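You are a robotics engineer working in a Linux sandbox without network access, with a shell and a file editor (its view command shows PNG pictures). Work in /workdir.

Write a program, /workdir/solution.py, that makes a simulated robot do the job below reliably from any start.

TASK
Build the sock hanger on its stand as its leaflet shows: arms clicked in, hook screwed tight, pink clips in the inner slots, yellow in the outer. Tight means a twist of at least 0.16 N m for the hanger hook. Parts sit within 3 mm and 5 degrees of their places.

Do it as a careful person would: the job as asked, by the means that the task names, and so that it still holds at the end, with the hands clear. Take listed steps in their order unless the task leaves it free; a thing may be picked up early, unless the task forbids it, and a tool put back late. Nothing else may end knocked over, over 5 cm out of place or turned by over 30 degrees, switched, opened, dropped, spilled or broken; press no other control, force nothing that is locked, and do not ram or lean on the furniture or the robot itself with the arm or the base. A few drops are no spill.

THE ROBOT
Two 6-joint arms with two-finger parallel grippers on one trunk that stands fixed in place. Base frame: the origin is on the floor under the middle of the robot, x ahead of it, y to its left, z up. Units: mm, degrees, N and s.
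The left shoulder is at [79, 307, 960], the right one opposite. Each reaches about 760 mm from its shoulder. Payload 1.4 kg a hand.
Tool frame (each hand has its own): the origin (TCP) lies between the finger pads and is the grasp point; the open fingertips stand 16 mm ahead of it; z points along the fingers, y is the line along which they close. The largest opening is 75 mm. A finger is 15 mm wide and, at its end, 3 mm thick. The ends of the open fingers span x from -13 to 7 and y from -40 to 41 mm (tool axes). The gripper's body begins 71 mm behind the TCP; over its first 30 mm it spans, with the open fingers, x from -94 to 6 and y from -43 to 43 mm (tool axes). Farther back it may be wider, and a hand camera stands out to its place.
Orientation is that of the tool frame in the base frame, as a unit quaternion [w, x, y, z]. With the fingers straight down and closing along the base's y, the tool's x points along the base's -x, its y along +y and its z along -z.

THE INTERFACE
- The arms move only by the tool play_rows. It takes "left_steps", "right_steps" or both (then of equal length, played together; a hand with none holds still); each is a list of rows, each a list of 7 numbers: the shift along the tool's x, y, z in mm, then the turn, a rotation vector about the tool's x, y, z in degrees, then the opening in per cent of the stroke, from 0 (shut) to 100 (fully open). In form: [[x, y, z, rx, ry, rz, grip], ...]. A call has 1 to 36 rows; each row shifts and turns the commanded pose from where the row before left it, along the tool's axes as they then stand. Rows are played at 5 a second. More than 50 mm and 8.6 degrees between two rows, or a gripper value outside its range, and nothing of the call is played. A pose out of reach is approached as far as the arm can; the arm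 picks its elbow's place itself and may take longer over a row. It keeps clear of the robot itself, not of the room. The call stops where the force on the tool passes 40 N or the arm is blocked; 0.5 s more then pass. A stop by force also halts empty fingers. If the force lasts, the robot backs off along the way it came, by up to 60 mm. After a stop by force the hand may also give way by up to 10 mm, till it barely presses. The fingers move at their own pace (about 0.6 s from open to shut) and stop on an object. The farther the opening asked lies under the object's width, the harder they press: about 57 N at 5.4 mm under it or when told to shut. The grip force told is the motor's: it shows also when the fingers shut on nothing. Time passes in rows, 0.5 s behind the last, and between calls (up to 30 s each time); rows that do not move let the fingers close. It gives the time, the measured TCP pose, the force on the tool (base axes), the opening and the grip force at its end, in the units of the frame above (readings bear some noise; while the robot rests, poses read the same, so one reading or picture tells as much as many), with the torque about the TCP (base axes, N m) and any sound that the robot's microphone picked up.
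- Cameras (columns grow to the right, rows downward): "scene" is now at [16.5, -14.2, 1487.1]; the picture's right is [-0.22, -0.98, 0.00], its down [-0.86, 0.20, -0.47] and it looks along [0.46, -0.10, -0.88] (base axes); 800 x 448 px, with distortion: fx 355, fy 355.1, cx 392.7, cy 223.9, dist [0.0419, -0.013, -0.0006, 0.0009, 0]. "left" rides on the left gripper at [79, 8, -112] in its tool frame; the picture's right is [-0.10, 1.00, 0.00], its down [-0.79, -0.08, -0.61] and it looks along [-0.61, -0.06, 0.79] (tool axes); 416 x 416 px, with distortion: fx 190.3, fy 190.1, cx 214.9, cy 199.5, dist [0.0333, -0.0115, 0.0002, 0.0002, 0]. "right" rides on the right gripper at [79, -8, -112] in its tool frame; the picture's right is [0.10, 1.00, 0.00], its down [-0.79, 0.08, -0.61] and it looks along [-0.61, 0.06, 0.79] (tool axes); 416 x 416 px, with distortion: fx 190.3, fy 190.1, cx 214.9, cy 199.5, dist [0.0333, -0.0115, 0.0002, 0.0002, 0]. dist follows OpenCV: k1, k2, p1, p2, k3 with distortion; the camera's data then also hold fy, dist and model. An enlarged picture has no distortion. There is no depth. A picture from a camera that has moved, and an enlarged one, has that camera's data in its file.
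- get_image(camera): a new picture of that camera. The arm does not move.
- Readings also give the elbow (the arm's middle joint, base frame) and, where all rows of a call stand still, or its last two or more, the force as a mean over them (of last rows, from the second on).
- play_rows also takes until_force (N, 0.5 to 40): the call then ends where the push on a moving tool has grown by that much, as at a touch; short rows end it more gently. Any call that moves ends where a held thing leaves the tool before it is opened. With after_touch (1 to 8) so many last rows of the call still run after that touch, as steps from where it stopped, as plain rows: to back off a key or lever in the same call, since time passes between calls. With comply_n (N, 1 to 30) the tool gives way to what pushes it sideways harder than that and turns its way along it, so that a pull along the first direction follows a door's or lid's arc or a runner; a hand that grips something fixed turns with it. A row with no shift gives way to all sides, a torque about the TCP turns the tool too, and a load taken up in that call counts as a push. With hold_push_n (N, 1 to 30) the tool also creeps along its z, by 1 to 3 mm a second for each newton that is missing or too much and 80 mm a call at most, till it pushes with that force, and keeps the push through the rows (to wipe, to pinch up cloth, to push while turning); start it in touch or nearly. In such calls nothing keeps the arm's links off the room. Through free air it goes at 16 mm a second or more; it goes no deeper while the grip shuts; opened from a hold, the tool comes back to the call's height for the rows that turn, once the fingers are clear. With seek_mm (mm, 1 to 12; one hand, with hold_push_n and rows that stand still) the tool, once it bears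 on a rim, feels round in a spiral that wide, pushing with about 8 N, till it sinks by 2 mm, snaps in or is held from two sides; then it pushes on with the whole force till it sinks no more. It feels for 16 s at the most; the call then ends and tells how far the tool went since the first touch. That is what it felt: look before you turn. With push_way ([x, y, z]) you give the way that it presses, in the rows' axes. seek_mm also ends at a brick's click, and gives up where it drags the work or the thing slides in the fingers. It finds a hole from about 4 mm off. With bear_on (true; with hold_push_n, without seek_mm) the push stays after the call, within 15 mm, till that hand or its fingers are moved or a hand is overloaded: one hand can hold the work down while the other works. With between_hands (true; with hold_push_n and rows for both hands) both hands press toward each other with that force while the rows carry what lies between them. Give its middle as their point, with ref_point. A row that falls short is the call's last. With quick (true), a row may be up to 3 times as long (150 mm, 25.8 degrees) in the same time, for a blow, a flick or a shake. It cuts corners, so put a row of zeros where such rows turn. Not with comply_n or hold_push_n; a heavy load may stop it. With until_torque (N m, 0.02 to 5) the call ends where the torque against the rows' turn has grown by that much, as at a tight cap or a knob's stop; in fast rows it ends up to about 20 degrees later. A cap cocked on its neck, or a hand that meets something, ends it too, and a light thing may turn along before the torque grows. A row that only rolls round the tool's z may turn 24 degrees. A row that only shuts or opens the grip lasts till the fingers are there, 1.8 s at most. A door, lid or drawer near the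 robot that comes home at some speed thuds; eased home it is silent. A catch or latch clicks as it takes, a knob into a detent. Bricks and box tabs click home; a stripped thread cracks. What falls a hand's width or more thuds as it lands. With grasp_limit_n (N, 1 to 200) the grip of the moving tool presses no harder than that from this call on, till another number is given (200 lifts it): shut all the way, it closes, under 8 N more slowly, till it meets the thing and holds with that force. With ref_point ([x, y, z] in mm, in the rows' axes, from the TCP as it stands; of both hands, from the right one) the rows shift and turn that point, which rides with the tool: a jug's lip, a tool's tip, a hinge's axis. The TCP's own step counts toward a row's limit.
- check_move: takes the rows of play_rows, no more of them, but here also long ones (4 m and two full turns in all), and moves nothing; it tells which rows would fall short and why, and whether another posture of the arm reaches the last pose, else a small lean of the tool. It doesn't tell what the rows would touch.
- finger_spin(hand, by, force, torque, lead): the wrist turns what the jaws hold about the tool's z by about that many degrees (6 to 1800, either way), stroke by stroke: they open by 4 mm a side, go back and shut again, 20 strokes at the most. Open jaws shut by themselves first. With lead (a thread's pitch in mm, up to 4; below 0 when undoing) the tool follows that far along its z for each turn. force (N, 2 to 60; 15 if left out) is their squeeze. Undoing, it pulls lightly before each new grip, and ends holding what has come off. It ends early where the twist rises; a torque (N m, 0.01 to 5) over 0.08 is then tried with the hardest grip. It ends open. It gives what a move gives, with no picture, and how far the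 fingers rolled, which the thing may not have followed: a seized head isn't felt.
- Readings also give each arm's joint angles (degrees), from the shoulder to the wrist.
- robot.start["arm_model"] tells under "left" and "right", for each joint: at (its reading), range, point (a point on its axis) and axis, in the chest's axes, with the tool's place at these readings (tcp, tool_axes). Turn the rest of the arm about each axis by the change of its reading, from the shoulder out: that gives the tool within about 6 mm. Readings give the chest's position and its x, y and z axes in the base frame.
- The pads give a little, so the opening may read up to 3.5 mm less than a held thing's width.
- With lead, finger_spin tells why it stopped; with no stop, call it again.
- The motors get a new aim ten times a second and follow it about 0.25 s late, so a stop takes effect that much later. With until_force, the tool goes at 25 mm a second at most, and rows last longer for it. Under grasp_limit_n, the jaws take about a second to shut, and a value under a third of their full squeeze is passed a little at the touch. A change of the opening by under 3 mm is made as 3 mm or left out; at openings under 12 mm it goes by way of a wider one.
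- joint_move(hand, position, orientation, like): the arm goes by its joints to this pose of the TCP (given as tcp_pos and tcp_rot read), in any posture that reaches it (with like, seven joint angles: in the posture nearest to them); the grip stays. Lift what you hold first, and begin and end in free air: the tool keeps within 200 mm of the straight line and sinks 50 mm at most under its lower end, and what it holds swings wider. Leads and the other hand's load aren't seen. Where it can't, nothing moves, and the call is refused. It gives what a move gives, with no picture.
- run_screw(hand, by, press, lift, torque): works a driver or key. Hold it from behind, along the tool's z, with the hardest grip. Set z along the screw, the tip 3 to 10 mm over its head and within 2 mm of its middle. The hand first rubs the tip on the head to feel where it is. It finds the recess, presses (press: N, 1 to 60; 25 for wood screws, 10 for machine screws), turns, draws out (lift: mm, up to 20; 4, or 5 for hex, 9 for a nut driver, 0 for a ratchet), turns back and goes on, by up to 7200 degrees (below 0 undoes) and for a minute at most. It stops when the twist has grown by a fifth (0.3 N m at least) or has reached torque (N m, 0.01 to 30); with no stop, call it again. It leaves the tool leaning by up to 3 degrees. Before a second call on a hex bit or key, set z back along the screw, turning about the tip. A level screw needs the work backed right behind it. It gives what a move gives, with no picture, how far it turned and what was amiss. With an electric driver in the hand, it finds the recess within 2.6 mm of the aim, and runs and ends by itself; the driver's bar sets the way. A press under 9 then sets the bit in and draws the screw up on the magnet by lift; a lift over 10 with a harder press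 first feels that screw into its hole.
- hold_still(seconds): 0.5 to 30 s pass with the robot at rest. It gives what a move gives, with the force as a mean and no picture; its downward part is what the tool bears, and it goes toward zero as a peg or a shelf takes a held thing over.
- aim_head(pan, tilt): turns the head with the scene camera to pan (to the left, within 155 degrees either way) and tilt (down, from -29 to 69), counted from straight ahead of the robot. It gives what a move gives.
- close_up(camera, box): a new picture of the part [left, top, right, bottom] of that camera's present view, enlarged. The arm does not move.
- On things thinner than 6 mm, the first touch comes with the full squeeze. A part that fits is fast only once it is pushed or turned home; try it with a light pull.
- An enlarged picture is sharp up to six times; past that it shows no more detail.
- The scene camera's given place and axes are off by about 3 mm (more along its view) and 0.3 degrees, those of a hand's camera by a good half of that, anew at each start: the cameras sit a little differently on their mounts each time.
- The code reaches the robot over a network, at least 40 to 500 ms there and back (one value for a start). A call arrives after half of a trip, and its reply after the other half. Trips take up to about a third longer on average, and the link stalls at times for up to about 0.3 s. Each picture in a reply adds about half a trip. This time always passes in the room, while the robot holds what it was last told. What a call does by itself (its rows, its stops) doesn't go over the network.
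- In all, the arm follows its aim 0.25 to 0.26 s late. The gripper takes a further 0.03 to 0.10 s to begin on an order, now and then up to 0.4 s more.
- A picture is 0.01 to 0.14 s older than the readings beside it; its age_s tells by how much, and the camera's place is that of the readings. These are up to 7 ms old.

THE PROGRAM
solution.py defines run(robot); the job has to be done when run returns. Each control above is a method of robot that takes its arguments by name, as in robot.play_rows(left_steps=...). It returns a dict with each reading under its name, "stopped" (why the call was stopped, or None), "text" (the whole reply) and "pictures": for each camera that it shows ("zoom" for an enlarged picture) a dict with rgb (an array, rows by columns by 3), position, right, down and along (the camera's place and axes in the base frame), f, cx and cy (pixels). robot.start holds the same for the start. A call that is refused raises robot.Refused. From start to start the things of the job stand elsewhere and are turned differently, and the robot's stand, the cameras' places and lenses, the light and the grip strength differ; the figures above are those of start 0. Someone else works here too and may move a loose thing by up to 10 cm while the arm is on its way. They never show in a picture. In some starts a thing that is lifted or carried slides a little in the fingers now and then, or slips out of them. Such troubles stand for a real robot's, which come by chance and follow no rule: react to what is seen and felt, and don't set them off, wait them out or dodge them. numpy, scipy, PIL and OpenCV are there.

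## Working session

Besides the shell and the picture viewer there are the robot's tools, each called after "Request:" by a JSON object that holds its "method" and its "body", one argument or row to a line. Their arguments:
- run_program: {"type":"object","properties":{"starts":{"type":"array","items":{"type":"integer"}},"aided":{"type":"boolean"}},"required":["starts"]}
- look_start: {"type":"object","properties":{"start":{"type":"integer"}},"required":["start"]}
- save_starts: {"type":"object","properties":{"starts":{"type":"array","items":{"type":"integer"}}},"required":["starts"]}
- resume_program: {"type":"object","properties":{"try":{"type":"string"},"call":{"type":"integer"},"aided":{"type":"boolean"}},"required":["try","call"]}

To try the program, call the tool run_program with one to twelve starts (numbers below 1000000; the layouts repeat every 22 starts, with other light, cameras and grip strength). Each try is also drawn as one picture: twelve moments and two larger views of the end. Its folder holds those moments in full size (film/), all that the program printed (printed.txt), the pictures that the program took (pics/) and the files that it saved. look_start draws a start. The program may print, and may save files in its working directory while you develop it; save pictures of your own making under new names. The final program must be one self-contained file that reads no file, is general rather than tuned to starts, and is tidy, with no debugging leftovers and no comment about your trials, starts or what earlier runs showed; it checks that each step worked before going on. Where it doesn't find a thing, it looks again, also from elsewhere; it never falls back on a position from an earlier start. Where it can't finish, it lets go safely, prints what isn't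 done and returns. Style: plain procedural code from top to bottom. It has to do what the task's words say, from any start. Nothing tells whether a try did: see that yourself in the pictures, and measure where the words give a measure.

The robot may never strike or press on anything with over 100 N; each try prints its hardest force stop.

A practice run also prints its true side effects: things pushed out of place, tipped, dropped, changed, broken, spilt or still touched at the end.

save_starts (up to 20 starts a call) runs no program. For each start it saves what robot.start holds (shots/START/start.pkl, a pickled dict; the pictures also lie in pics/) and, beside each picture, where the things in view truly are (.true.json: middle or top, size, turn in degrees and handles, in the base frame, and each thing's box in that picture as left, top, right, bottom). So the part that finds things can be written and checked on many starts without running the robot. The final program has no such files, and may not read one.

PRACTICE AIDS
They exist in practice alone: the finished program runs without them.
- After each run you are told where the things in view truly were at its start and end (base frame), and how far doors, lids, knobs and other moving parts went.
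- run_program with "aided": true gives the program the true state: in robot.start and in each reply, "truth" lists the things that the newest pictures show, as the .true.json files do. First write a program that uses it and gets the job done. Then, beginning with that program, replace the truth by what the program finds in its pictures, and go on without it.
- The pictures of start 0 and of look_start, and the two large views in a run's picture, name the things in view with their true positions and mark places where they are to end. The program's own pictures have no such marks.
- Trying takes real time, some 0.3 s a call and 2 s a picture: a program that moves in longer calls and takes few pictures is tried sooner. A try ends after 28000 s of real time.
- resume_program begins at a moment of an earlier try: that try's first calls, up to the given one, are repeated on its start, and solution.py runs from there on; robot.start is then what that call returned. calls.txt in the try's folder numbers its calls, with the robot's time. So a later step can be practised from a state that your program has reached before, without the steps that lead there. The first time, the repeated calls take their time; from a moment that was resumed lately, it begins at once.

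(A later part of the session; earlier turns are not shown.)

```bash
cd /workdir; cat src/75_carry.py
```

```text
# ---------------------------------------------------------------- taking and carrying
# now["holding"] tells the hand, the kind of part, the openings that suit the grip and, as "held", the part's frame in the tool's.

def load_of(hand):
    holding = now["holding"]
    return apply(holding["held"], KIT[holding["kind"]]["points"]) if holding and holding["hand"] == hand else ()


def travel(hand, target):
    """Takes the tool to the target, well clear of everything. An empty hand goes high; a held part stays low."""
    start, maps, errors = where(hand), reliefs(), now["errors"][hand]
    base, width, load = footing(hand, errors), max(opening(hand), now["width"][hand]), load_of(hand)
    heights = np.arange(min(start[2, 3], target[2, 3]), 1070, 20)
    ends = np.array([[joints_for(hand, inv(base) @ raised(tool, height - tool[2, 3]), 509) for tool in (start, target)]
                     for height in heights])
    ends = ends.clip(JOINT_LOW + 2 + errors[:6], JOINT_HIGH - 2 + errors[:6])
    count = int(np.ptp(ends, axis=1).max() / 4) + 2
    grid = np.array([[base @ links(hand, q)[-1] for q in np.linspace(*pair, count)] for pair in ends])
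    first, last = ((abs(heights - tool[2, 3]).argmin(), i) for tool, i in ((start, 0), (target, count - 1)))
    grid[first], grid[last] = start, target
    cost = np.array([[np.array([1000, 20, 4, 0])[room(hand, raised(row, drop), width, maps, load)] for row in grid]
                     for drop in (0, -12)])
    cost = cost + 0.02 * (grid[..., 2, 3] - TABLE if len(load) else np.maximum(0, 900 - grid[..., 2, 3]))
    queue, reached = [(0, [first])], set()
    while queue[0][1][-1] != last:
        total, path = heapq.heappop(queue)
        if path[-1] not in reached:
            reached.add(path[-1])
            k, i = path[-1]
            onward = [((k + up, i), cost[0, k + up, i] + 1) for up in (1, -1) if 0 <= k + up < len(heights)]
            for node, more in onward + [((k, i + 1), cost[1, k, i:i + 2].max())] * (i + 1 < count):
                heapq.heappush(queue, (total + more, path + [node]))
    path = queue[0][1]
    corners = [node for before, node, after in zip(path, path[1:], path[2:]) if after[1] - before[1] == 1]
    way = [grid[node] for node in path for _ in range(1 + (node in corners))]
    print("   way", round(queue[0][0]), [int(grid[node][2, 3]) for node in path[::4]], max(cost[0][node] for node in path).round())  #dbg
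    if not move(hand, *way[1:]):
        raise Trouble("the %s hand stopped on its way: %s" % (hand, now["reply"]["stopped"]))
    if size((where(hand) - target)[:3, 3]) > 15:
        back = [reading_for(hand, tool) for tool in way[:-7:-1]]
        play(hand, steps_along(back[0], back[1:], 20, 8))
        raise Trouble("the %s hand met something on its way" % hand)


def parked(hand):
    return size(where(hand)[:3, 3] - rest_pose(hand)[:3, 3]) < 40


def park(hand):
    if not parked(hand):
        travel(hand, rest_pose(hand))


def approach(hand, target, width):
    """Takes the other hand out of the way and this one, opened so wide, to the target."""
    park(HANDS[hand == "left"])
    if opening(hand) > width + 20:
        set_width(hand, width, 3)
    now["width"][hand] = width
    travel(hand, target)


def focus_of(kind, hand, frame):
    """Of an arm, only the stretch near the fingers is looked at; the hook is not enlarged so far that its flutes count."""
    x = np.clip(apply(inv(frame) @ where(hand), (0, 0, 12))[0], 27, 100)
    return dict(arm=column(oblong(max(15, x - 60), min(136, x + 63), -12, 9), -10, 9),
                hook=column(circle(36, 8), 0, 72)).get(kind)


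def colour_of(fit):
    """Whether a fitted clip is pink or yellow."""
    rgb = fit["picture"]["rgb"]
    points = apply(fit["view"], KIT["pink"]["points"])
    u, v = np.round(pixels(fit["picture"], points[~hidden(points, np.zeros(3), fit["cover"], 1.0)])).astype(int).T
    shades = (rgb[v.clip(0, len(rgb) - 1), u.clip(0, len(rgb) - 1)] + 1.0) / now["white"]
    red, green, blue = np.median(shades[np.argsort(shades.min(1) / shades[:, 0])[:len(shades) // 2 + 1]], axis=0)
    return "yellow" if green - blue > 0.15 * red else "pink"


def find(hand, thing, frame, reach):
    """Where the hand's camera sees a thing that should be within reach (mm) of a frame."""
    kind, upright = thing["kind"], thing["site"] in ("hole", "slot")
    pivot = apply(frame, KIT[kind]["spot"])
    turns = (0,) if reach < 5 or upright else (0, -4, 4) if kind == "arm" and abs(frame[2, 0]) < 0.9 else (0, -10, 10)
    guesses = perches(frame, thing) if thing["site"] == "slot" else [swung(frame, pivot, turn) for turn in turns]
    if kind == "hook" and lean(frame) > 45 and reach > 5:
        guesses += [frame @ spin(turn) for turn in (-15, 15)]
    if thing["site"] == "hole":
        guesses = [frame @ pose((0, 0, -65), (*tilt, 0)) @ pose((0, 0, 65))
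                   for tilt in itertools.product((0, -3, 3), range(-12, 13, 3))]
    fit = sight(hand, KIT[kind]["shape"], guesses, reach, (4, 4, 1, 1.5, 1.5, 0.2) if upright else (4, 4, 3, 2, 2, 4),
                around(hand, frame, thing), focus_of(kind, hand, frame))
    if fit["share"] < (0.55 if reach > 5 else 0.45) or kind in SLOT_RADIUS and colour_of(fit) != kind:
        now["missed"].append(frame[:3, 3])
        raise Trouble("the %s part is not where it was seen" % kind)
    return fit["frame"]


def grips_part(hand, thick):
    return thick[0] < opening(hand) < thick[1]


def spun(fit):
    """A clip's fit, turned about the clip's stem as suits the picture best, if enough of the clip shows."""
    if fit["count"] < 200:
        return fit
    turns = np.r_[-90:-30:6, -30:30:2, 30:90:6]
    fits = [refine(fit["picture"], CLIP, fit["view"] @ spin(turn), fit["cover"], (2, 2, 2, 2, 2, 0.1), (4, 3, 2, 2))
            for turn in turns]
    near = np.exp(-wrap(turns[:, None] - turns, 180) ** 2 / 8)
    i = (near @ [other["share"] for other in fits] / near.sum(1) - abs(turns) / 1000).argmax()
    return dict(fit, **fits[i], frame=fit["frame"] @ inv(fit["view"]) @ fits[i]["view"]) if turns[i] else fit


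def in_hand():
    """Sees anew how the held part sits in the fingers, unless it is hidden. If it seems to have slid, the search is wider."""
    hand, kind, held, thick = (now["holding"][key] for key in ("hand", "kind", "held", "thick"))
    if not grips_part(hand, thick):
        raise Trouble("the %s part has slipped" % kind)
    pad, clip, fits = where(hand) @ pose((0, 0, 12)), kind in SLOT_RADIUS, []
    give = np.array([1, 1, 1, 1, 1, 0.1 if clip else 1.5])
    slides = [(0, turn, 0) for turn in range(-27, 28, 3)]
    slides += [held[:3, :3] @ KIT[kind]["long"] * turn for turn in range(-90, 91, 9) if thick == ODD_THICK]
    for turns, reach in (([(0, 0, 0)], 3), (slides, 7)):
        guesses = [pad @ pose(turn=turn) @ pose((0, 0, -12)) @ held for turn in turns]
        fit = sight(hand, KIT[kind]["shape"], guesses, reach, give * (1 + reach / 4), around(hand, where(hand) @ held),
                    focus_of(kind, hand, where(hand) @ held))
        fits.append(spun(fit) if clip else fit)
        if fits[0]["count"] < (120 if clip else 55):
            return
        if fits[0]["share"] > 0.7:
            break
    doubt = 0.08 + min(25, size(between(fits[0]["frame"], fits[-1]["frame"])[3:])) / 200
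    fit = fits[-1] if fits[-1]["share"] > fits[0]["share"] + doubt else fits[0]
    print("   held", kind, round(fit["share"], 2), fit["count"], between(where(hand) @ held, fit["frame"]))  #dbg
    if fit["share"] < 0.45:
        raise Trouble("the %s part is not seen in the fingers" % kind)
    now["holding"]["held"] = inv(where(hand)) @ fit["frame"]


def held_solids():
    holding = now["holding"]
    return placed(KIT[holding["kind"]]["shape"], where(holding["hand"]) @ holding["held"])[1]


def over_table(tool, width, level):
    """The pose, lifted if need be so that the fingertips stay clear of the table's level."""
    return backed(tool, max(0, level + 1.5 - apply(tool, hand_points(width)[0])[:, 2].min()) / size(tool[:2, 1]))


def pick(thing, hand, grip, width, thick):
    """Takes a thing, guided by the hand's camera, and lifts it clear. Tells whether the grip suited the thing as it was seen."""
    kind, frame = thing["kind"], frame_of(thing)
    approach(hand, within_reach(hand, [backed(frame @ grip, height) for height in (35, 28, 20)]), width)
    frame = find(hand, thing, frame, 12)
    for height in (12, 0):
        level = apply(frame, KIT[kind]["bulk"])[:, 2].min() if thing["site"] == "table" else TABLE
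        tool = over_table(frame @ grip, width, level)
        if reserve(hand, tool) < -4:
            thing["frame"] = frame
            return False
        if not move(hand, backed(tool, height), pace=10):
            raise Trouble("the fingers met something beside the %s part" % kind)
        frame = find(hand, thing, frame, 3) if height else frame
    settle(hand, tool, 0.8)
    set_width(hand, 0)
    shift = way_out(thing, reliefs(thing))
    steps = [raised(tool, 20), raised(tool, 40)] if shift is None else [raised(tool, shift[2]), pose(shift) @ tool]
    if not (grips_part(hand, thick) and all(move(hand, step, pace=8, rest=0) for step in steps)):
        raise Trouble("the fingers did not get the %s part" % kind)
    now["things"] = [it for it in now["things"] if it is not thing]
    grip = inv(frame) @ tool
    now["holding"] = dict(hand=hand, kind=kind, held=inv(squared(kind, grip) if thick == ODD_THICK else grip), thick=thick)
    if thing["site"] == "slot":
        out_of_slot(hand, thing)
    in_hand()
    return True


def unload(hand):
    """Eases off until the tool no longer presses down."""
    for _ in range(6):
        if force(hand)[2] < 4:
            break
        play(hand, [np.r_[where(hand)[2, :3] * force(hand)[2] / 4, 0, 0, 0]] * 3)


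def release(hand, width, height=35):
    """Opens the fingers and lifts the hand off."""
    set_width(hand, width)
    now["holding"] = None
    move(hand, backed(where(hand), height), pace=12)


def lay_down(hand):
    """Lays what the hand holds, as flat as it can, on a free spot of the table."""
    maps, load = reliefs(), load_of(hand)
    bulk = np.vstack([load, hand_points(30)[0]])
    tools = [tool_pose(spot, heading, tilt) for spot in free_spots(maps)[:5]
             for heading in range(-90, 91, 30) for tilt in range(-30, 61, 5)]
    tools = np.array([raised(tool, TABLE + 2 - apply(tool, bulk)[:, 2].min()) for tool in tools])
    cost = [apply(tool, load.mean(0))[2] + 100 * (not bare(apply(tool, load), maps)) for tool in tools]
    tool = tools[(cost + effort(hand, tools, 64, maps)).argmin()]
    travel(hand, raised(tool, 30))
    move(hand, tool, pace=6)
    unload(hand)
    release(hand, opening(hand) + 20)


def free_hands():
    """Sets down what is held and takes both hands out of the way."""
    for hand in HANDS:
        if not parked(hand):
            unload(hand)
            if now["holding"] and now["holding"]["hand"] == hand and opening(hand) > 2.5:
                lay_down(hand)
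            else:
                release(hand, now["width"][hand] or opening(hand) + 20, 25)
            park(hand)
```

```bash
cd /workdir; cat src/60_survey.py
```

```text
# ---------------------------------------------------------------- finding the things on the table

def panorama(camera):
    """One sharp picture, put together from nine enlarged ones and toned like the first overview of the table."""
    plain = dict(now["robot"].get_image(camera=camera)["pictures"][camera], eye=eye_of(camera))
    zoom, lower = (4, 40) if camera == "scene" else (3, -1)
    frame = np.array(plain["rgb"].shape[1::-1])
    middle, half = frame // 2 + (0, lower), frame // (2 * zoom)
    width, height = zoom * (6 * half - 28)
    whole = dict(rgb=np.zeros((height, width, 3), np.uint8), eye=plain["eye"], camera=camera, f=zoom * plain["f"],
                 cx=width / 2 + zoom * (plain["cx"] - middle[0]), cy=height / 2 + zoom * (plain["cy"] - middle[1]))
    spots = (np.indices((20, 10)).T.reshape(-1, 2) + 0.5) * frame / (20, 10)
    ground = on_level(plain, spots / (1, 1 + (camera in HANDS)), TABLE)
    ground = ground[np.argsort(from_hub(ground))[:80]]
    tone = np.median(shades_at(now["overview"], spots_of(now["overview"], ground)) / shades_at(plain, spots_of(plain, ground)), 0)
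    for place in itertools.product((-1, 0, 1), repeat=2):
        centre = middle + place * (2 * half - 8)
        tile = now["robot"].close_up(camera=camera, box=[*map(int, centre - half), *map(int, centre + half)])["pictures"]["zoom"]
        same = spots_of(plain, apply(plain["eye"], 99 * rays(tile, spots)))
        gain = np.median(shades_at(plain, same) / shades_at(tile, spots.astype(int)), 0)
        k = whole["f"] / tile["f"]
        fit_in = np.array([[k, 0, whole["cx"] - k * tile["cx"]], [0, k, whole["cy"] - k * tile["cy"]]])
        cv2.warpAffine((tile["rgb"] * gain * tone).clip(0, 255).astype(np.uint8), fit_in, (int(width), int(height)), whole["rgb"],
                       borderMode=cv2.BORDER_TRANSPARENT)
    return whole


def ramp(value, low, high):
    return np.clip((value - low) / (high - low), 0, 1)


def tints(rgb):
    """For each colour of the kit, how plainly each pixel has it."""
    hue, rich, bright = cv2.split(cv2.cvtColor((rgb / now["white"]).astype(np.float32), cv2.COLOR_RGB2HSV))
    plain = ramp(rich * bright, 0.07, 0.14) * ramp(rich, 0.25, 0.4)
    return dict(arm=plain * ramp(abs(hue - 186), 30, 18), pink=plain * ramp(abs(hue - 332), 28, 18),
                yellow=plain * ramp(abs(hue - 50), 13, 9), wood=plain * ramp(abs(hue - 25), 20, 14),
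                hook=ramp(bright, 0.45, 0.65) * ramp(rich, 0.3, 0.2))


def shrunk(picture, times):
    return dict(picture, f=picture["f"] / times, cx=(picture["cx"] + 0.5) / times - 0.5, cy=(picture["cy"] + 0.5) / times - 0.5,
                rgb=cv2.resize(picture["rgb"], None, fx=1 / times, fy=1 / times, interpolation=cv2.INTER_AREA))


def cropped(picture, points, margin):
    spots = spots_of(picture, points)
    (u0, v0), (u1, v1) = np.maximum(spots.min(0) - margin, 0), spots.max(0) + margin
    return dict(f=picture["f"], cx=picture["cx"] - u0, cy=picture["cy"] - v0, rgb=picture["rgb"][v0:v1, u0:u1])


def stamp(picture, points, grow=0):
    """Marks where points of the base frame show in a picture."""
    mark = np.zeros(picture["rgb"].shape[:2], np.float32)
    mark[tuple(spots_of(picture, points).T[::-1])] = 1
    return cv2.dilate(mark, np.ones((2 * grow + 1,) * 2))


def ground_of(picture):
    """For each pixel, its place on the table's level."""
    height, width = picture["rgb"].shape[:2]
    return on_level(picture, np.indices((width, height)).T.reshape(-1, 2), TABLE).reshape(height, width, 3)


def disc(radius):
    return cv2.getStructuringElement(cv2.MORPH_ELLIPSE, (2 * radius + 1,) * 2)


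def best_matches(small, tint, spot, bulk, rests, reach, step):
    """Lays a thing's outline, at each rest and turn, over the colour near a spot; the best come first."""
    matches, to_camera, tint, near = [], inv(small["eye"]), np.pad(tint, 300), disc(reach)
    for k, rest in enumerate(rests):
        points = apply(rest, bulk)
        level = TABLE + points[:, 2].mean()
        here = on_level(small, [spot], level)[0]
        for yaw in range(0, 360, step):
            ground = spin(yaw, (*here[:2], TABLE))
            spots = np.round(pixels(small, apply(to_camera @ ground, points)) - spot).clip(-200, 200).astype(int)
            corner = spots.min(0) - 4
            inside = np.zeros(np.ptp(spots, axis=0)[::-1] + 9, np.float32)
            inside[spots[:, 1] - corner[1], spots[:, 0] - corner[0]] = 1
            rim = cv2.dilate(inside, np.ones((7, 7))) - inside
            u, v = spot + corner - reach + 300
            merit = near * cv2.matchTemplate(tint[v:v + len(rim) + 2 * reach, u:u + len(rim.T) + 2 * reach],
                                             inside / inside.sum() - rim / rim.sum(), cv2.TM_CCORR)
            there = on_level(small, [spot - reach + np.unravel_index(merit.argmax(), merit.shape)[::-1]], level)[0]
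            matches.append((merit.max(), k, pose(there - here) @ ground))
    return sorted(matches, key=lambda match: -match[0])


def standing_out(tint, blur):
    return cv2.GaussianBlur(tint, (0, 0), blur) - 1.3 * cv2.GaussianBlur(tint, (0, 0), 3 * blur)


def best_fit(picture, kind, rests, matches, step):
    """Tries the good matches, one for each rest and rough turn, on the sharp picture's edges."""
    tried, best, eye, flat = [], (0, 0.0, None), picture["eye"], rests is KIT[kind]["rests"]
    shifts = range(-48, 49, 8) if kind == "block" else (0,)
    for merit, k, ground in matches:
        yaw = bearing(ground[:3, 0])
        if merit > max(0.25, matches[0][0] - 0.15) and all(k != j or abs(wrap(yaw - other)) > 2.5 * step for j, other in tried):
            tried.append((k, yaw))
            shape = placed(KIT[kind]["shape"], rests[k])
            cover = [part @ eye for part in around(picture["camera"], ground)] if kind != "block" else []
            views = [inv(eye) @ ground @ spin(step * d, (0, y, 0)) for d in (0, -0.4, 0.4) for y in shifts]
            fit = search(cropped(picture, apply(ground, shape[0][:, :3]), 30 + 2 * max(shifts)), shape, views, 4, cover,
                         (5, 5, 0.01, 0.7, 0.7, 5) if flat else (6, 6, 6, 8, 8, 5))
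            share = fit["share"] * min(1, fit["count"] / 110)
            best = max(best, (share + 0.3 * merit, share, eye @ fit["view"] @ rests[k]), key=lambda entry: entry[0])
            if len(tried) > (9 if flat else 45) or best[1] < 0.35 and len(tried) > (3 if flat else 9):
                break
    return best[1:]


def find_lying(picture, small, tint, area, kind, rests, tries):
    """Yields the frames of things of a kind that lie in an area, wherever its colour stands out."""
    bulk = KIT[kind]["bulk"]
    blur, reach, step = dict(arm=(4, 32, 8), hook=(5, 14, 15), block=(16, 70, 4)).get(kind, (3, 22, 10))
    seeds = standing_out(tint, blur) * area
    while tries and seeds.max() > 0.12:
        seed = np.array(np.unravel_index(seeds.argmax(), seeds.shape)[::-1])
        _, k, ground = best_matches(small, tint, seed, bulk, KIT[kind]["rests"][:3], reach, step)[0]
        spot = spots_of(small, apply(ground @ KIT[kind]["rests"][k], KIT[kind]["middle"]))[0]
        share, frame = best_fit(picture, kind, rests, best_matches(small, tint, spot, bulk, rests, 12, step), step)
        print("   lying", picture["camera"], kind, seed, round(float(seeds.max()), 2), round(share, 2), *[] if frame is None else (frame[:3, 3].round(), frame[2, :3]))  #dbg
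        if share > (0.66 if kind == "block" else 0.6) and not (picture["camera"] == "scene" and missed(frame)):
            yield frame
            tint = tint * (1 - stamp(small, apply(frame, bulk), 2))
            seeds = np.minimum(seeds, standing_out(tint, blur))
        else:
            tries -= 1
            cv2.circle(seeds, tuple(map(int, seed)), reach // 2 + 6, 0, -1)


def missed(frame):
    """Whether a hand has twice found nothing where the scene camera shows a part."""
    return sum(size(frame[:3, 3] - place) < 8 for place in now["missed"]) > 1


def unfound(kind):
    return COUNTS[kind] - sum(thing["kind"] == kind for thing in now["things"] + list(now["built"].values()))


def known_in(small):
    """Marks the hanger and the parts that have been found."""
    return stamp(small, np.vstack([hanger_points()] + [points_of(thing) for thing in now["things"]]), 2)


def find_parts(picture, small, area, fallen):
    """Seeks in a picture the parts that are still unfound, lying flat or fallen anyhow."""
    tint = tints(small["rgb"])
    for kind in COUNTS:
        rests, tries = (FALLEN[kind], 2) if fallen else (KIT[kind]["rests"], 15)
        frames = find_lying(picture, small, tint[kind] * (1 - known_in(small)), area, kind, rests, tries)
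        for frame in itertools.islice(frames, unfound(kind)):
            now["things"].append(dict(kind=kind, frame=frame, site="table", fallen=fallen))


def find_standing(small, tint, block, unseen):
    """Which clips stand in which holes of the block: the choice that best explains the colours."""
    bulk = KIT["pink"]["bulk"]
    frames = sorted((block @ hole for hole in HOLES), key=lambda f: -size(f[:3, 3] - now["scene"][:3, 3]))
    marks = np.array([stamp(small, apply(f, bulk[bulk[:, 2] > -50])) > 0 for f in frames])
    area = marks.any(0) & (unseen == 0)
    seen, marks = np.c_[tint["pink"][area], tint["yellow"][area]], marks[:, area]
    looks, kinds = {None: (0, 0), "pink": (1, 0), "yellow": (0, 1)}, [None] * len(frames)

    def misfit(choice):
        drawn = np.zeros_like(seen)
        for mark, kind in zip(marks, choice):
            drawn[mark & bool(kind)] = looks[kind]
        return ((drawn - seen) ** 2).sum()

    for i in list(range(len(frames)))[::-1] * 3:
        kinds[i] = min(looks, key=lambda kind: misfit(kinds[:i] + [kind] + kinds[i + 1:]))
    return [dict(kind=kind, frame=frame, site="hole") for kind, frame in zip(kinds, frames) if kind and not missed(frame)]


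def find_leaflet(small, large, places):
    """Where the leaflet shows, and its frame: it is the large white patch nearest to the hub."""
    away = np.linalg.norm(places - now["hub"][:3, 3], axis=2)
    labels = cv2.connectedComponents(large * (away < 450))[1]
    if not labels.any():
        raise lost("the leaflet")
    patch = labels == labels.flat[np.where(labels > 0, away, np.inf).argmin()]
    hull = cv2.convexHull(cv2.findNonZero(patch.astype(np.uint8)))[:, 0]
    corners = places[hull[:, 1], hull[:, 0]]
    runs = np.roll(corners, -1, 0) - corners
    i = np.argmax([np.cross(side, UP) @ unit(corner + side / 2 - now["hub"][:3, 3]) for corner, side in zip(corners, runs)])
    foot = spin(bearing(-runs[i]), corners[i] + runs[i] / 2)
    views = [inv(now["scene"]) @ foot @ spin(turn) @ pose((x, 0, 0)) for x in range(-105, 106, 15) for turn in (-4, -2, 0, 2, 4)]
    fit = search(small, LEAFLET, views, 8, give=(10, 10, 0.01, 0.01, 0.01, 3))
    print("   leaflet", round(fit["share"], 2), fit["count"], between(foot, now["scene"] @ fit["view"]))  #dbg
    return cv2.fillConvexPoly(large * 0, hull, 1), now["scene"] @ fit["view"]


def other_leaflets(places):
    """The frames of leaflets that stand beside the kit's, from the places of their white."""
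    x, y, _ = apply(inv(now["table"]), places).T
    sides = [(side, (x > 50) & (x < 260) & (side * y > 300)) for side in (1, -1)]
    return [now["table"] @ spin(-90, (x[near].min(), side * (abs(y[near]).min() + 205), TABLE - HUB_TOP))
            for side, near in sides if near.sum() > 200]


def scene_fit(picture, shape, frames, reach, cover, give):
    fit = search(cropped(picture, apply(frames[0], shape[0][:, :3]), 60), shape,
                 [inv(now["scene"]) @ frame for frame in frames], reach, [part @ now["scene"] for part in cover], give)
    return dict(fit, frame=now["scene"] @ fit["view"])


def check_hanger(picture):
    """Notes the hanger's twist, and forgets the parts that are no longer seen on it."""
    whole = joined(HUB, *[placed(ARM, thing["local"]) for thing in now["built"].values() if thing["kind"] == "arm"])
    hub = scene_fit(picture, whole, [now["hub"] @ spin(turn) for turn in np.arange(-9, 8, 1.5)], 2, (), (1, 1, 0.1, 0.5, 0.5, 2))
    if hub["share"] < 0.45:
        raise lost("the hanger on its stand")
    now["twist"] = between(now["hub"], hub["frame"])[5]
    arms_off = {}
    for thing in sorted(hung(), key=lambda thing: thing["kind"] in SLOT_RADIUS):
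        frame = (arms_off.get(thing["name"][1], EYE) if thing["kind"] in SLOT_RADIUS else EYE) @ frame_of(thing)
        frames = [frame @ spin(turn) for turn in (range(0, 360, 15) if thing["kind"] == "hook" else (0,))]
        cover = around("scene", frames[0], thing)
        seen = scene_fit(picture, KIT[thing["kind"]]["shape"], frames, 2, cover, (1.5, 1.5, 1, 1, 1, 3))
        print("   check", thing["name"], round(seen["share"], 2), seen["count"], between(frames[0], seen["frame"]))  #dbg
        if seen["share"] < (0.56 if thing["kind"] in SLOT_RADIUS else 0.4):
            now["built"].pop(thing["name"], None)
            now["things"] = [other for other in now["things"] if other is not thing]
        elif thing["kind"] == "arm":
            arms_off[thing["name"][1]] = seen["frame"] @ inv(frame)
        elif thing["kind"] == "hook":
            thing["local"] = thing["local"] @ spin(bearing((inv(frames[0]) @ seen["frame"])[:3, 0]))


def find_placed(picture, kinds):
    """Seeks the unfound parts of some kinds in their places on the hanger, where they may have been left unfinished."""
    for stop in [on_hanger(kind, k) for kind in kinds for k in vacant(kind)]:
        kind = stop["kind"]
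        if not unfound(kind) or kind in SLOT_RADIUS and ("arm", stop["name"][1]) not in now["built"]:
            continue
        frames = [stop["frame"] @ spin(yaw) for yaw in range(0, dict(arm=1, hook=360).get(kind, 180), 20)]
        if kind in SLOT_RADIUS:
            frames = [perch for frame in frames for perch in perches(frame, stop)]
        seen = scene_fit(picture, KIT[kind]["shape"], frames, 7, around("scene", frames[0]), (3, 3, 3, 3, 3, 5))
        shades = shades_at(picture, spots_of(picture, apply(seen["frame"], KIT[kind]["spot"] + np.c_[circle(4, 8), np.zeros(8)])))
        print("   placed", stop["name"], round(seen["share"], 2), seen["count"], tints(shades[None])[kind].mean().round(2), between(frames[0], seen["frame"]))  #dbg
        if seen["share"] < 0.6 or tints(shades[None])[kind].mean() < 0.5:
            continue
        if kind in SLOT_RADIUS:
            now["things"].append(dict(stop, local=inv(hanger()) @ seen["frame"]))
        elif kind == "hook":
            now["built"][stop["name"]], now["tight"] = on_hanger(kind, 0, bearing((inv(hanger()) @ seen["frame"])[:3, 0])), 0
        else:
            now["built"][stop["name"]] = dict(stop, loose=1)


def look_again(suspects):
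    """Seeks the unfound parts with the hands' cameras: at some suspect places first, then from all round the hanger."""
    ring = [apply(now["table"], (x, y, TABLE - HUB_TOP))
            for x, y in ((-110, 0), (-30, 130), (-30, -130), (-220, -140), (-220, 140), (0, 300))]
    ways = np.array(list(itertools.product(range(-120, 121, 15), range(-15, 35, 15), (130, 170))))
    for spot, aside in [(spot, aside) for spot in suspects for aside in (0, 70, -70)] + [(spot, 0) for spot in ring]:
        if not any(map(unfound, COUNTS)):
            break
        tools = np.array([tool_pose(spot, heading, tilt) @ pose((-12, 0, -back)) for heading, tilt, back in ways])
        inward = bearing(now["hub"][:3, 3] - spot) + aside
        poorer = (wrap(ways[:, 0] - inward) / 40) ** 2 + ((ways[:, 1] - 10) / 25) ** 2 + ways[:, 2] / 40
        try:
            hand, i = easiest(tools, 75, reliefs(), poorer)
        except Trouble:
            continue
        approach(hand, tools[i], 75)
        picture = panorama(hand)
        small = shrunk(picture, 4)
        near = np.linalg.norm(ground_of(small) - picture["eye"][:3, 3], axis=2) < 480
        find_parts(picture, small, near * (1 - stamp(small, apply(now["leaflet"], LEAFLET_POINTS), 3)), True)


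def survey():
    """Looks over the table anew: what is in its place, where the other parts are and what else is in the way."""
    for hand in HANDS:
        park(hand)
    picture = panorama("scene")
    if now["built"]:
        check_hanger(picture)
    small = shrunk(picture, 3)
    tint, places, built = tints(small["rgb"]), ground_of(small), stamp(small, hanger_points(), 2)
    large = cv2.morphologyEx((tint["hook"] * (1 - built) > 0.5).astype(np.uint8), cv2.MORPH_CLOSE, disc(5))
    large = cv2.morphologyEx(large, cv2.MORPH_OPEN, disc(14))
    leaflet, now["leaflet"] = find_leaflet(small, large, places)
    now["table"] = max((now["hub"] @ spin(30 + 60 * k) for k in range(6)), key=lambda frame: frame[:3, 0] @ now["leaflet"][:3, 1])
    walls = [apply(easel, LEAFLET_POINTS) for easel in [now["leaflet"]] + other_leaflets(places[large > leaflet])]
    area = (from_hub(places) < 560) * (places[..., 0] > 130)
    filled = (tint["wood"] + tint["pink"] + tint["yellow"]) * (1 - built)
    block = next(find_lying(picture, small, filled, area, "block", KIT["block"]["rests"], 15), None)
    if block is None:
        raise lost("the block of clips")
    now["block"], area = block, area * (1 - leaflet)
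    now["things"] = find_standing(small, tint, block, built) + [thing for thing in now["things"] if "local" in thing]
    find_placed(picture, SLOT_RADIUS)
    find_parts(picture, small, area, False)
    find_placed(picture, ("arm", "hook"))
    unknown = 1 - known_in(small)
    wood = tint["wood"] * unknown * (1 - stamp(small, apply(block, KIT["block"]["bulk"]), 3)) * area
    wood = on_level(small, np.argwhere(cv2.morphologyEx(wood, cv2.MORPH_OPEN, disc(1)) > 0.5)[:, ::-1], TABLE + 15)
    now["clutter"] = np.vstack([*walls, wood, wood[~on_ground(wood)] + 20 * UP])
    likely = area * (1 + on_ground(places.reshape(-1, 3)).reshape(area.shape))
    blots = [standing_out(tint[kind] * unknown, 4) * likely for kind in COUNTS if unfound(kind)]
    look_again([on_level(small, [np.unravel_index(blot.argmax(), blot.shape)[::-1]], TABLE + 20)[0] for blot in blots])
```

```bash
cd /workdir; cat src/70_plan.py; cat tools/sub.py tools/final.sh tools/build.sh
```

```text
# ---------------------------------------------------------------- choosing hand, grip and way

HOP = 7.0
ROLLS = (0, 3, -3, 5, -5, 7, -7, 9, -9)


def way_out(stop, maps):
    """The shift that takes a part out of its slot or from under the hanger; None where it can be lifted straight."""
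    points = points_of(stop)
    if stop["site"] == "slot":
        return slot_way(stop) * (15 + ((frame_of(stop)[:3, 3] - points) @ slot_way(stop)).max()) + 5 * UP
    low = stop["site"] == "table" and points[:, 2].max() < HUB_TOP
    if low and (maps[2][cells(points[from_hub(points) < 155])] > HUB_TOP).any():
        nearest = (points[from_hub(points).argmin()] - now["hub"][:3, 3]) * (1, 1, 0)
        return unit(nearest) * 158 - nearest + UP * min(25, HUB_TOP - 6 - points[:, 2].max())


def gape(stop):
    """How wide the fingers come apart for a part at a stop."""
    return 50 if stop["kind"] == "hook" and lean(frame_of(stop)) > 45 else KIT[stop["kind"]]["wide"]


def rolling(tools):
    """How awkward it is that one finger stands lower than the other."""
    return (tools[..., 2, 1] / 0.4) ** 2


def efforts(stop, maps, picking):
    """For each hand and grip, how awkward it is to hold a part at a stop."""
    kit, frame = KIT[stop["kind"]], frame_of(stop)
    tools = frame @ kit["grips"]
    steep = tools[..., 2, 2] < dict(stud=-0.62, slot=-0.08, hole=-0.08).get(stop["site"], -0.49)
    usable = kit["fine"] & steep & (rolling(tools) < 2.4)
    if stop["site"] == "pocket":
        usable &= TILTS >= -10
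    lift, side = dict(slot=75, hole=90).get(stop["site"], 20), way_out(stop, maps)
    width = gape(stop) if picking or stop["site"] != "pocket" else 20
    cost = np.full((2, *usable.shape), np.inf)
    for i, hand in enumerate(HANDS):
        cost[i][usable] = effort(hand, tools[usable], width, maps, lift, side)
        for turn in (-20, -40, -60) if stop["site"] == "stud" else ():
            cost[i][usable] = np.maximum(cost[i][usable], effort(hand, frame @ spin(turn) @ kit["grips"][usable], width, maps))
    edge_on = (stop["site"] == "slot") * (abs(tools[..., 2, :] @ (79, 0, -112, 1) - HUB_TOP + 1) < 12)
    return cost + rolling(tools) + 4 * edge_on + stop.get("strain", 0) + 4 * (side is not None and stop["site"] == "table")


def tipped(cost):
    """Efforts for setting the hook down on a slant, from which it drops upright."""
    padded = np.pad(cost, ((0, 0), (0, 0), (6, 6)), constant_values=np.inf)
    return np.array([padded[..., 6 + k:6 + k + cost.shape[2]] + (k / 3) ** 2 for k in range(-6, 7)])


def slanting(stop):
    return stop["kind"] == "hook" and stop["site"] == "table" and lean(stop["frame"]) < 10


def elbow_room(maps):
    """A map of how far it is to the nearest thing."""
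    return cv2.distanceTransform((maps[0] <= TABLE).astype(np.uint8), cv2.DIST_L2, 3) * CELL


def free_spots(maps):
    """Some spots of the bare table, clear of the hanger."""
    grid = np.stack(np.meshgrid(np.arange(240, 700, 20), np.arange(-400, 420, 20), [TABLE]), -1).reshape(-1, 3)
    grid = grid[(from_hub(grid) > 175) & np.all([on_ground(grid + (*step, 0)) for step in circle(45, 8)], axis=0)]
    free, spots = np.minimum(elbow_room(maps)[cells(grid)], 90) - grid[:, 0] / 25, []
    while len(spots) < 12 and free.max() > 8:
        spots.append(grid[free.argmax()])
        free[np.linalg.norm(grid - spots[-1], axis=1) < 55] = 0
    return spots


def bare(points, maps):
    return on_ground(points).all() and maps[2][cells(points)].max() <= TABLE


def table_stops(kind, maps, anyhow=False):
    """Stops on the bare table, where a part can be set down to be taken anew. As a rule, an arm is put on its feet."""
    rests = KIT[kind]["rests"][1:None if anyhow else 2] if kind == "arm" else KIT[kind]["rests"]
    frames = [spin(yaw, spot) @ rest for spot in free_spots(maps) for rest in rests for yaw in range(0, 360, 20)]
    return [dict(kind=kind, site="table", frame=frame, strain=3 * ramp((inv(now["table"]) @ frame)[0, 3], -190, -290))
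            for frame in frames if bare(apply(frame, KIT[kind]["points"]), maps)]


def slot_stops(kind):
    """Stops in the free slots, where a clip can hang to be taken anew."""
    return [on_hanger(kind, k, yaw) for k in vacant(kind) for yaw in range(0, 360, 20) if kind in SLOT_RADIUS]


def askew(stop, roll):
    """A pocket entered with the arm rolled a little, which its play allows and which gains reach."""
    local = stop["local"] @ pose((0, 0, -9), (roll, 0, 0)) @ pose((0, 0, 9))
    return dict(stop, local=local, frame=hanger() @ local, strain=abs(roll) * 0.7)


def open_goals(kind):
    """The free places for a kind of part; each is a list of stops that are all equally right.

    As in the leaflet, three arms go into every other pocket first."""
    free = [k for k in range(COUNTS[kind]) if (kind, k) not in now["built"]]
    if kind == "arm" and 3 < len(free) < 6:
        free = [k for k in free if ("arm", (k + 2) % 6) in now["built"] or ("arm", (k + 4) % 6) in now["built"]]
    if kind == "arm":
        return [[askew(on_hanger(kind, k), roll) for roll in ROLLS] for k in free]
    return [[on_hanger(kind, k, yaw) for yaw in range(0, 360, 20 if kind == "hook" else 180)] for k in free]


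def routes(things, urgent=(), aside=()):
    """For each free place, the first move on the easiest way there; the most awkward place comes first.

    A way has up to two stops between. With aside (parts to keep clear of), it begins with one on the table.
    A move is the place's name, the thing, the hand, the grip, the stop and the slant at which to let go there."""
    kind, habit = things[0]["kind"], ((abs(TILTS) - 25) / 45) ** 2 + 0.5 * (TILTS < 0)
    picks = np.array([efforts(thing, reliefs(thing), True) + habit for thing in things])
    haste = np.reshape([20 * among(thing, urgent) for thing in things], (-1, 1, 1, 1))
    maps, moves, stops = reliefs(*things[:len(things) == 1]), [], None
    for goal in open_goals(kind):
        ends = np.array([efforts(stop, maps, False) for stop in goal])
        options, onward, name = goal, ends, goal[0]["name"]
        if aside or (picks + ends.min(0) - haste).min() > HOP - haste.max():
            if stops is None:
                later = reliefs(*things[:len(things) == 1], more=aside)
                stops = [] if aside else slot_stops(kind)
                stops += table_stops(kind, later) if aside or any(thing["site"] == "table" for thing in things) else []
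                takes = np.array([efforts(stop, later, True) for stop in stops]).reshape(-1, *ends.shape[1:])
                leaves = np.reshape([tipped(c).min(0) if slanting(stop) else c for stop, c in zip(stops, takes)], takes.shape)
            for _ in range(2):
                worth = HOP + (takes + habit + onward.min(0)).min((1, 2, 3))
                options = goal + [dict(stop, bound=name) for stop in stops]
                onward = np.concatenate([ends, leaves + worth[:, None, None, None]])
            onward[:len(goal)] += np.inf if aside else 0
        total = picks + onward.min(0)
        i, *grip = np.unravel_index((total - haste).argmin(), total.shape)
        stop = options[onward[(slice(None), *grip)].argmin()]
        slant = 5 * (tipped(efforts(stop, later, True))[(slice(None), *grip)].argmin() - 6) if slanting(stop) else 0
        urge = total.min() * (-1 if aside else 1) + 1000 * (things[i].get("bound") == name)
        if total.min() < np.inf:
            moves.append((urge, name, things[i], HANDS[grip[0]], KIT[kind]["grips"][grip[1], grip[2]], stop, slant))
        now["log"] = now.get("log", []) + [round(float(total.min()), 1)]  #dbg
    return [move_[1:] for move_ in sorted(moves, key=lambda move_: -move_[0])]


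def hindered(things, arms):
    """The things that get harder to take once these arms stand."""
    return [thing for thing in things if arms and
            efforts(thing, reliefs(thing, more=arms), True).min() > efforts(thing, reliefs(thing), True).min() + 2.5]


def grounded(kind, frame):
    return raised(frame, TABLE - apply(frame, KIT[kind]["bulk"])[:, 2].min())


def odd_grips(thing):
    """Grips on the thin stretches of a part as it lies, in the part's frame. They may be somewhat askew."""
    kind, frame = thing["kind"], thing["frame"]
    along, outline = bearing(frame[:3, :3] @ KIT[kind]["long"]), KIT[kind]["shape"][0][::4, :3]
    tools = np.array([spin(along + way + yaw, spot) @ pose(turn=(roll, 0, 0)) @ pinch((0, 0, 1.5), 0, tilt)
                      for spot in apply(frame, KIT[kind]["stretches"]) for way in (0, 180) for yaw in range(-40, 41, 20)
                      for roll in range(-30, 31, 15) for tilt in range(-36, 61, 12)])
    lifted = np.array([over_table(tool, ODD_WIDE, TABLE) for tool in tools])
    odd = inv(frame) @ lifted[np.linalg.norm((lifted - tools)[:, :3, 3], axis=1) < 4]
    odd = odd[untouched(outline, odd, ODD_WIDE - 4)]
    return odd[untouched(outline, [squared(kind, grip) for grip in odd], ODD_THICK[1])]


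def fetch_move(thing):
    """The easiest way to set a part down handier with an odd grip: cost, hand, grip and the frame in which to let go.

    An arm on its side or back is stood on end, where the usual grips take it. If all else fails, a part is just laid nearer."""
    kind, maps, later = thing["kind"], reliefs(thing), reliefs(thing, more=arms_to_come())
    stops = table_stops(kind, later, True)
    frames = np.array([stop["frame"] for stop in stops]).reshape(-1, 4, 4)
    landing = np.array([efforts(stop, later, True).min() + stop["strain"]
                        + 2 * HOP * (kind not in SLOT_RADIUS and lean(stop["frame"]) > 30) for stop in stops])
    landing = np.minimum(landing, 32 + abs(frames[:, 0, :3] @ KIT[kind]["middle"] + frames[:, 0, 3] - 380) / 20)
    tops = (frames[:, 2, :3] @ KIT[kind]["points"].T).max(1, initial=0) + frames[:, 2, 3]
    odd, corners, best = odd_grips(thing), np.vstack(hand_parts(ODD_CLEAR)), (np.inf,)
    tools, skew = thing["frame"] @ odd, np.array([size(between(grip, squared(kind, grip))[3:]) for grip in odd])
    for hand in HANDS:
        picks = effort(hand, tools, ODD_WIDE, maps, 20, way_out(thing, maps)) + rolling(tools) + (skew / 18) ** 2
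        for i in np.argsort(picks):
            if picks[i] + landing.min(initial=np.inf) < best[0]:
                ends = frames @ squared(kind, odd[i])
                lifts = np.maximum(0, TABLE + 6 * (corners[:, 2] < -11) - ends[:, 2, :3] @ corners.T - ends[:, 2, 3:]).max(1)
                ends[:, 2, 3] += lifts
                total = picks[i] + landing + rolling(ends) + 2 * (1 + ends[:, 2, 2])
                total += (lifts / 6) ** 2 + ((tops - ends[:, 2, 3]) / 30) ** 2
                rows = np.argsort(total + np.maximum(0, 25 - reserve(hand, ends)) ** 2 / 20)[:30]
                for row, cost in zip(rows, total[rows] + effort(hand, ends[rows], ODD_CLEAR, maps, 40)):
                    best = min(best, (cost, hand, odd[i], frames[row]), key=lambda move_: move_[0])
    return best


def pushed(frame, radius, spot, way):
    """Where a thing slides, whose weight rests about that radius out, when a fingertip pushes a spot of it a short way."""
    way = (way @ frame[:3, :3])[:2]
    shift = (radius ** 2 * way + spot * (spot @ way)) / (radius ** 2 + spot @ spot)
    return frame @ spin(np.degrees(spot[0] * shift[1] - spot[1] * shift[0]) / radius ** 2, (*shift, 0))


def rakes(points, spot, floor, free):
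    """The shifts of a spot of a part that take it into the open, with their costs; the best come first."""
    def openness(places):
        return free[cells(places)].mean() + free[cells(places)].max() / 2 - places[:, 0].mean() / 12

    middle, found = pose(points.mean(0)), []
    lever, radius = (spot - middle[:3, 3])[:2], 1.2 * size(points[:, :2].std(0))
    for way in np.c_[circle(1, 24), np.zeros(24)]:
        frame, snags = middle, 0
        for distance in range(10, 170, 10):
            if (way @ frame[:3, :3])[:2] @ lever > 0.7 * size(lever) + 3:
                break
            frame = pushed(frame, radius, lever, 10 * way)
            moved = apply(frame @ inv(middle), points)
            snags += (floor[0][cells(moved)] > moved[:, 2] + 3).mean()
            gain = openness(moved) - openness(points)
            if gain > 4 and on_ground(moved).mean() >= on_ground(points).mean():
                found.append((40 * snags + distance / 40 - gain / 3, way * distance))
    return sorted(found, key=lambda rake_: rake_[0])[:24]


def rake_move(thing):
    """The easiest way to rake a part into the open with the shut fingertips: cost, hand and the tool's four poses.

    The fingers may reach under the hanger. They go in over the part, down behind it, and out along the table."""
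    points, maps, floor = apply(thing["frame"], KIT[thing["kind"]]["points"]), reliefs(thing), reliefs(thing, under=True)
    above = np.vstack([apply(hanger(), HUB_POINTS[::90])]
                      + [apply(frame_of(it), KIT[it["kind"]]["points"][::3]) for it in hung()])
    tips = np.array([spin(heading, 7.5 * UP) @ pose(turn=(roll, 0, 0)) @ pinch((0, 0, 0), 0, tilt)
                     for heading in range(-150, 151, 15) for roll in range(-40, 41, 20) for tilt in range(-36, 61, 12)])
    free, best = elbow_room(reliefs(thing, more=arms_to_come())).clip(None, 50), (np.inf,)
    for spot, hand in itertools.product(apply(thing["frame"], KIT[thing["kind"]]["stretches"]), HANDS):
        heights = points[np.linalg.norm(points[:, :2] - spot[:2], axis=1) < 16, 2]
        tools, hop = pose((*spot[:2], max(TABLE, heights.min()))) @ tips, np.ptp(heights) + 5
        starts = effort(hand, tools, 0, floor) + 2 * rolling(tools)
        rows = np.flatnonzero(starts < np.inf)
        rows = rows[untouched(above, tools[rows], 0, 3)]
        for cost, shift in rakes(points, spot, floor, free):
            if cost + starts[rows].min(initial=np.inf) < best[0]:
                total = cost + starts[rows] + effort(hand, pose(shift) @ tools[rows], 0, maps, hop)
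                for i in (i for i in np.argsort(total)[:20] if total[i] < best[0]):
                    line = np.array([pose(unit(shift) * along) @ tools[rows[i]] for along in np.arange(-48, size(shift) + 1, 4)])
                    line = line[untouched(points, line[:12], 0, 3.5).cumprod().sum() - 1:]
                    swept = np.concatenate([line[::3], raised(line[::3], hop)])
                    if (len(line) > 1 and reserve(hand, line[0]) > 3 and room(hand, swept, 0, floor).all()
                            and untouched(above, swept, 0, 2).all()):
                        best = total[i], hand, (raised(line[-1], hop), raised(line[0], hop), line[0], line[-1])
    return best


def stranded(limit):
    """The parts on the table that no usual grip takes with an effort under the limit."""
    return [thing for thing in now["things"] if thing["site"] == "table" and efforts(thing, reliefs(thing), True).min() > limit]


def arms_to_come():
    return [on_hanger("arm", k) for k in range(6) if ("arm", k) not in now["built"]]


def choose(kind):
    """The next move of a kind of part, if there is one. What an arm of the hanger would shut in is used or put aside before."""
    things = [thing for thing in now["things"] if thing["kind"] == kind]
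    if not things:
        raise lost("the next %s part" % kind)
    coming = arms_to_come()
    urgent = hindered([thing for thing in now["things"] if thing["site"] == "table" and "bound" not in thing], coming)
    fallen = [thing for thing in things if thing.get("fallen") or kind == "arm" and lean(thing["frame"]) > 30]
    moves = routes([thing for thing in things if thing["site"] == "slot"][:1] or things, urgent + fallen)
    if not moves:
        return None
    for name, thing, *rest in moves:
        if not hindered([other for other in urgent if other is not thing], [on_hanger(*name)]):
            return thing, *rest
    for thing in hindered([other for other in urgent if other is not moves[0][1]], [on_hanger(*moves[0][0])]):
        for move_ in routes([thing], aside=coming):
            return move_[1:]
    return moves[0][1:]


def clearing_move(kind):
    """The move that lays the nearest neighbour of a shut-in part aside."""
    shut_in = [thing for thing in now["things"] if thing["kind"] == kind]
    near = [(np.linalg.norm(points_of(thing)[::9, None, :2] - points_of(other)[::9, :2], axis=2).min(), other)
            for thing in shut_in for other in now["things"] if other["kind"] != kind and "local" not in other]
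    for gap, other in sorted(near, key=lambda pair: pair[0]):
        for move_ in routes([other], aside=shut_in + arms_to_come()) if gap < 70 else ():
            return move_[1:]
    raise Trouble("no way was found to bring the next %s part to its place" % kind)
def sub(p,a,b):
    p='/workdir/src/'+[f for f in __import__('os').listdir('/workdir/src') if f.startswith(p)][0] if p[0].isdigit() else p
    s=open(p).read();assert s.count(a)==1,(p,s.count(a),a);open(p,'w').write(s.replace(a,b))
def cut(p,a,b,new):
    import os
    p='/workdir/src/'+[f for f in os.listdir('/workdir/src') if f.startswith(p)][0]
    s=open(p).read();i=s.index(a);j=s.index(b,i) if b else len(s);open(p,'w').write(s[:i]+new+s[j:])
#!/bin/bash
cd /workdir; cat src/*.py | grep -v '#dbg$' > solution.py; python3 -m py_compile solution.py && wc -l solution.py; python3 -m pyflakes solution.py 2>/dev/null
#!/bin/bash
# build.sh [experiment.py]
cd /workdir; cat src/*.py "$@" > solution.py; python3 -m py_compile solution.py && wc -l solution.py
```

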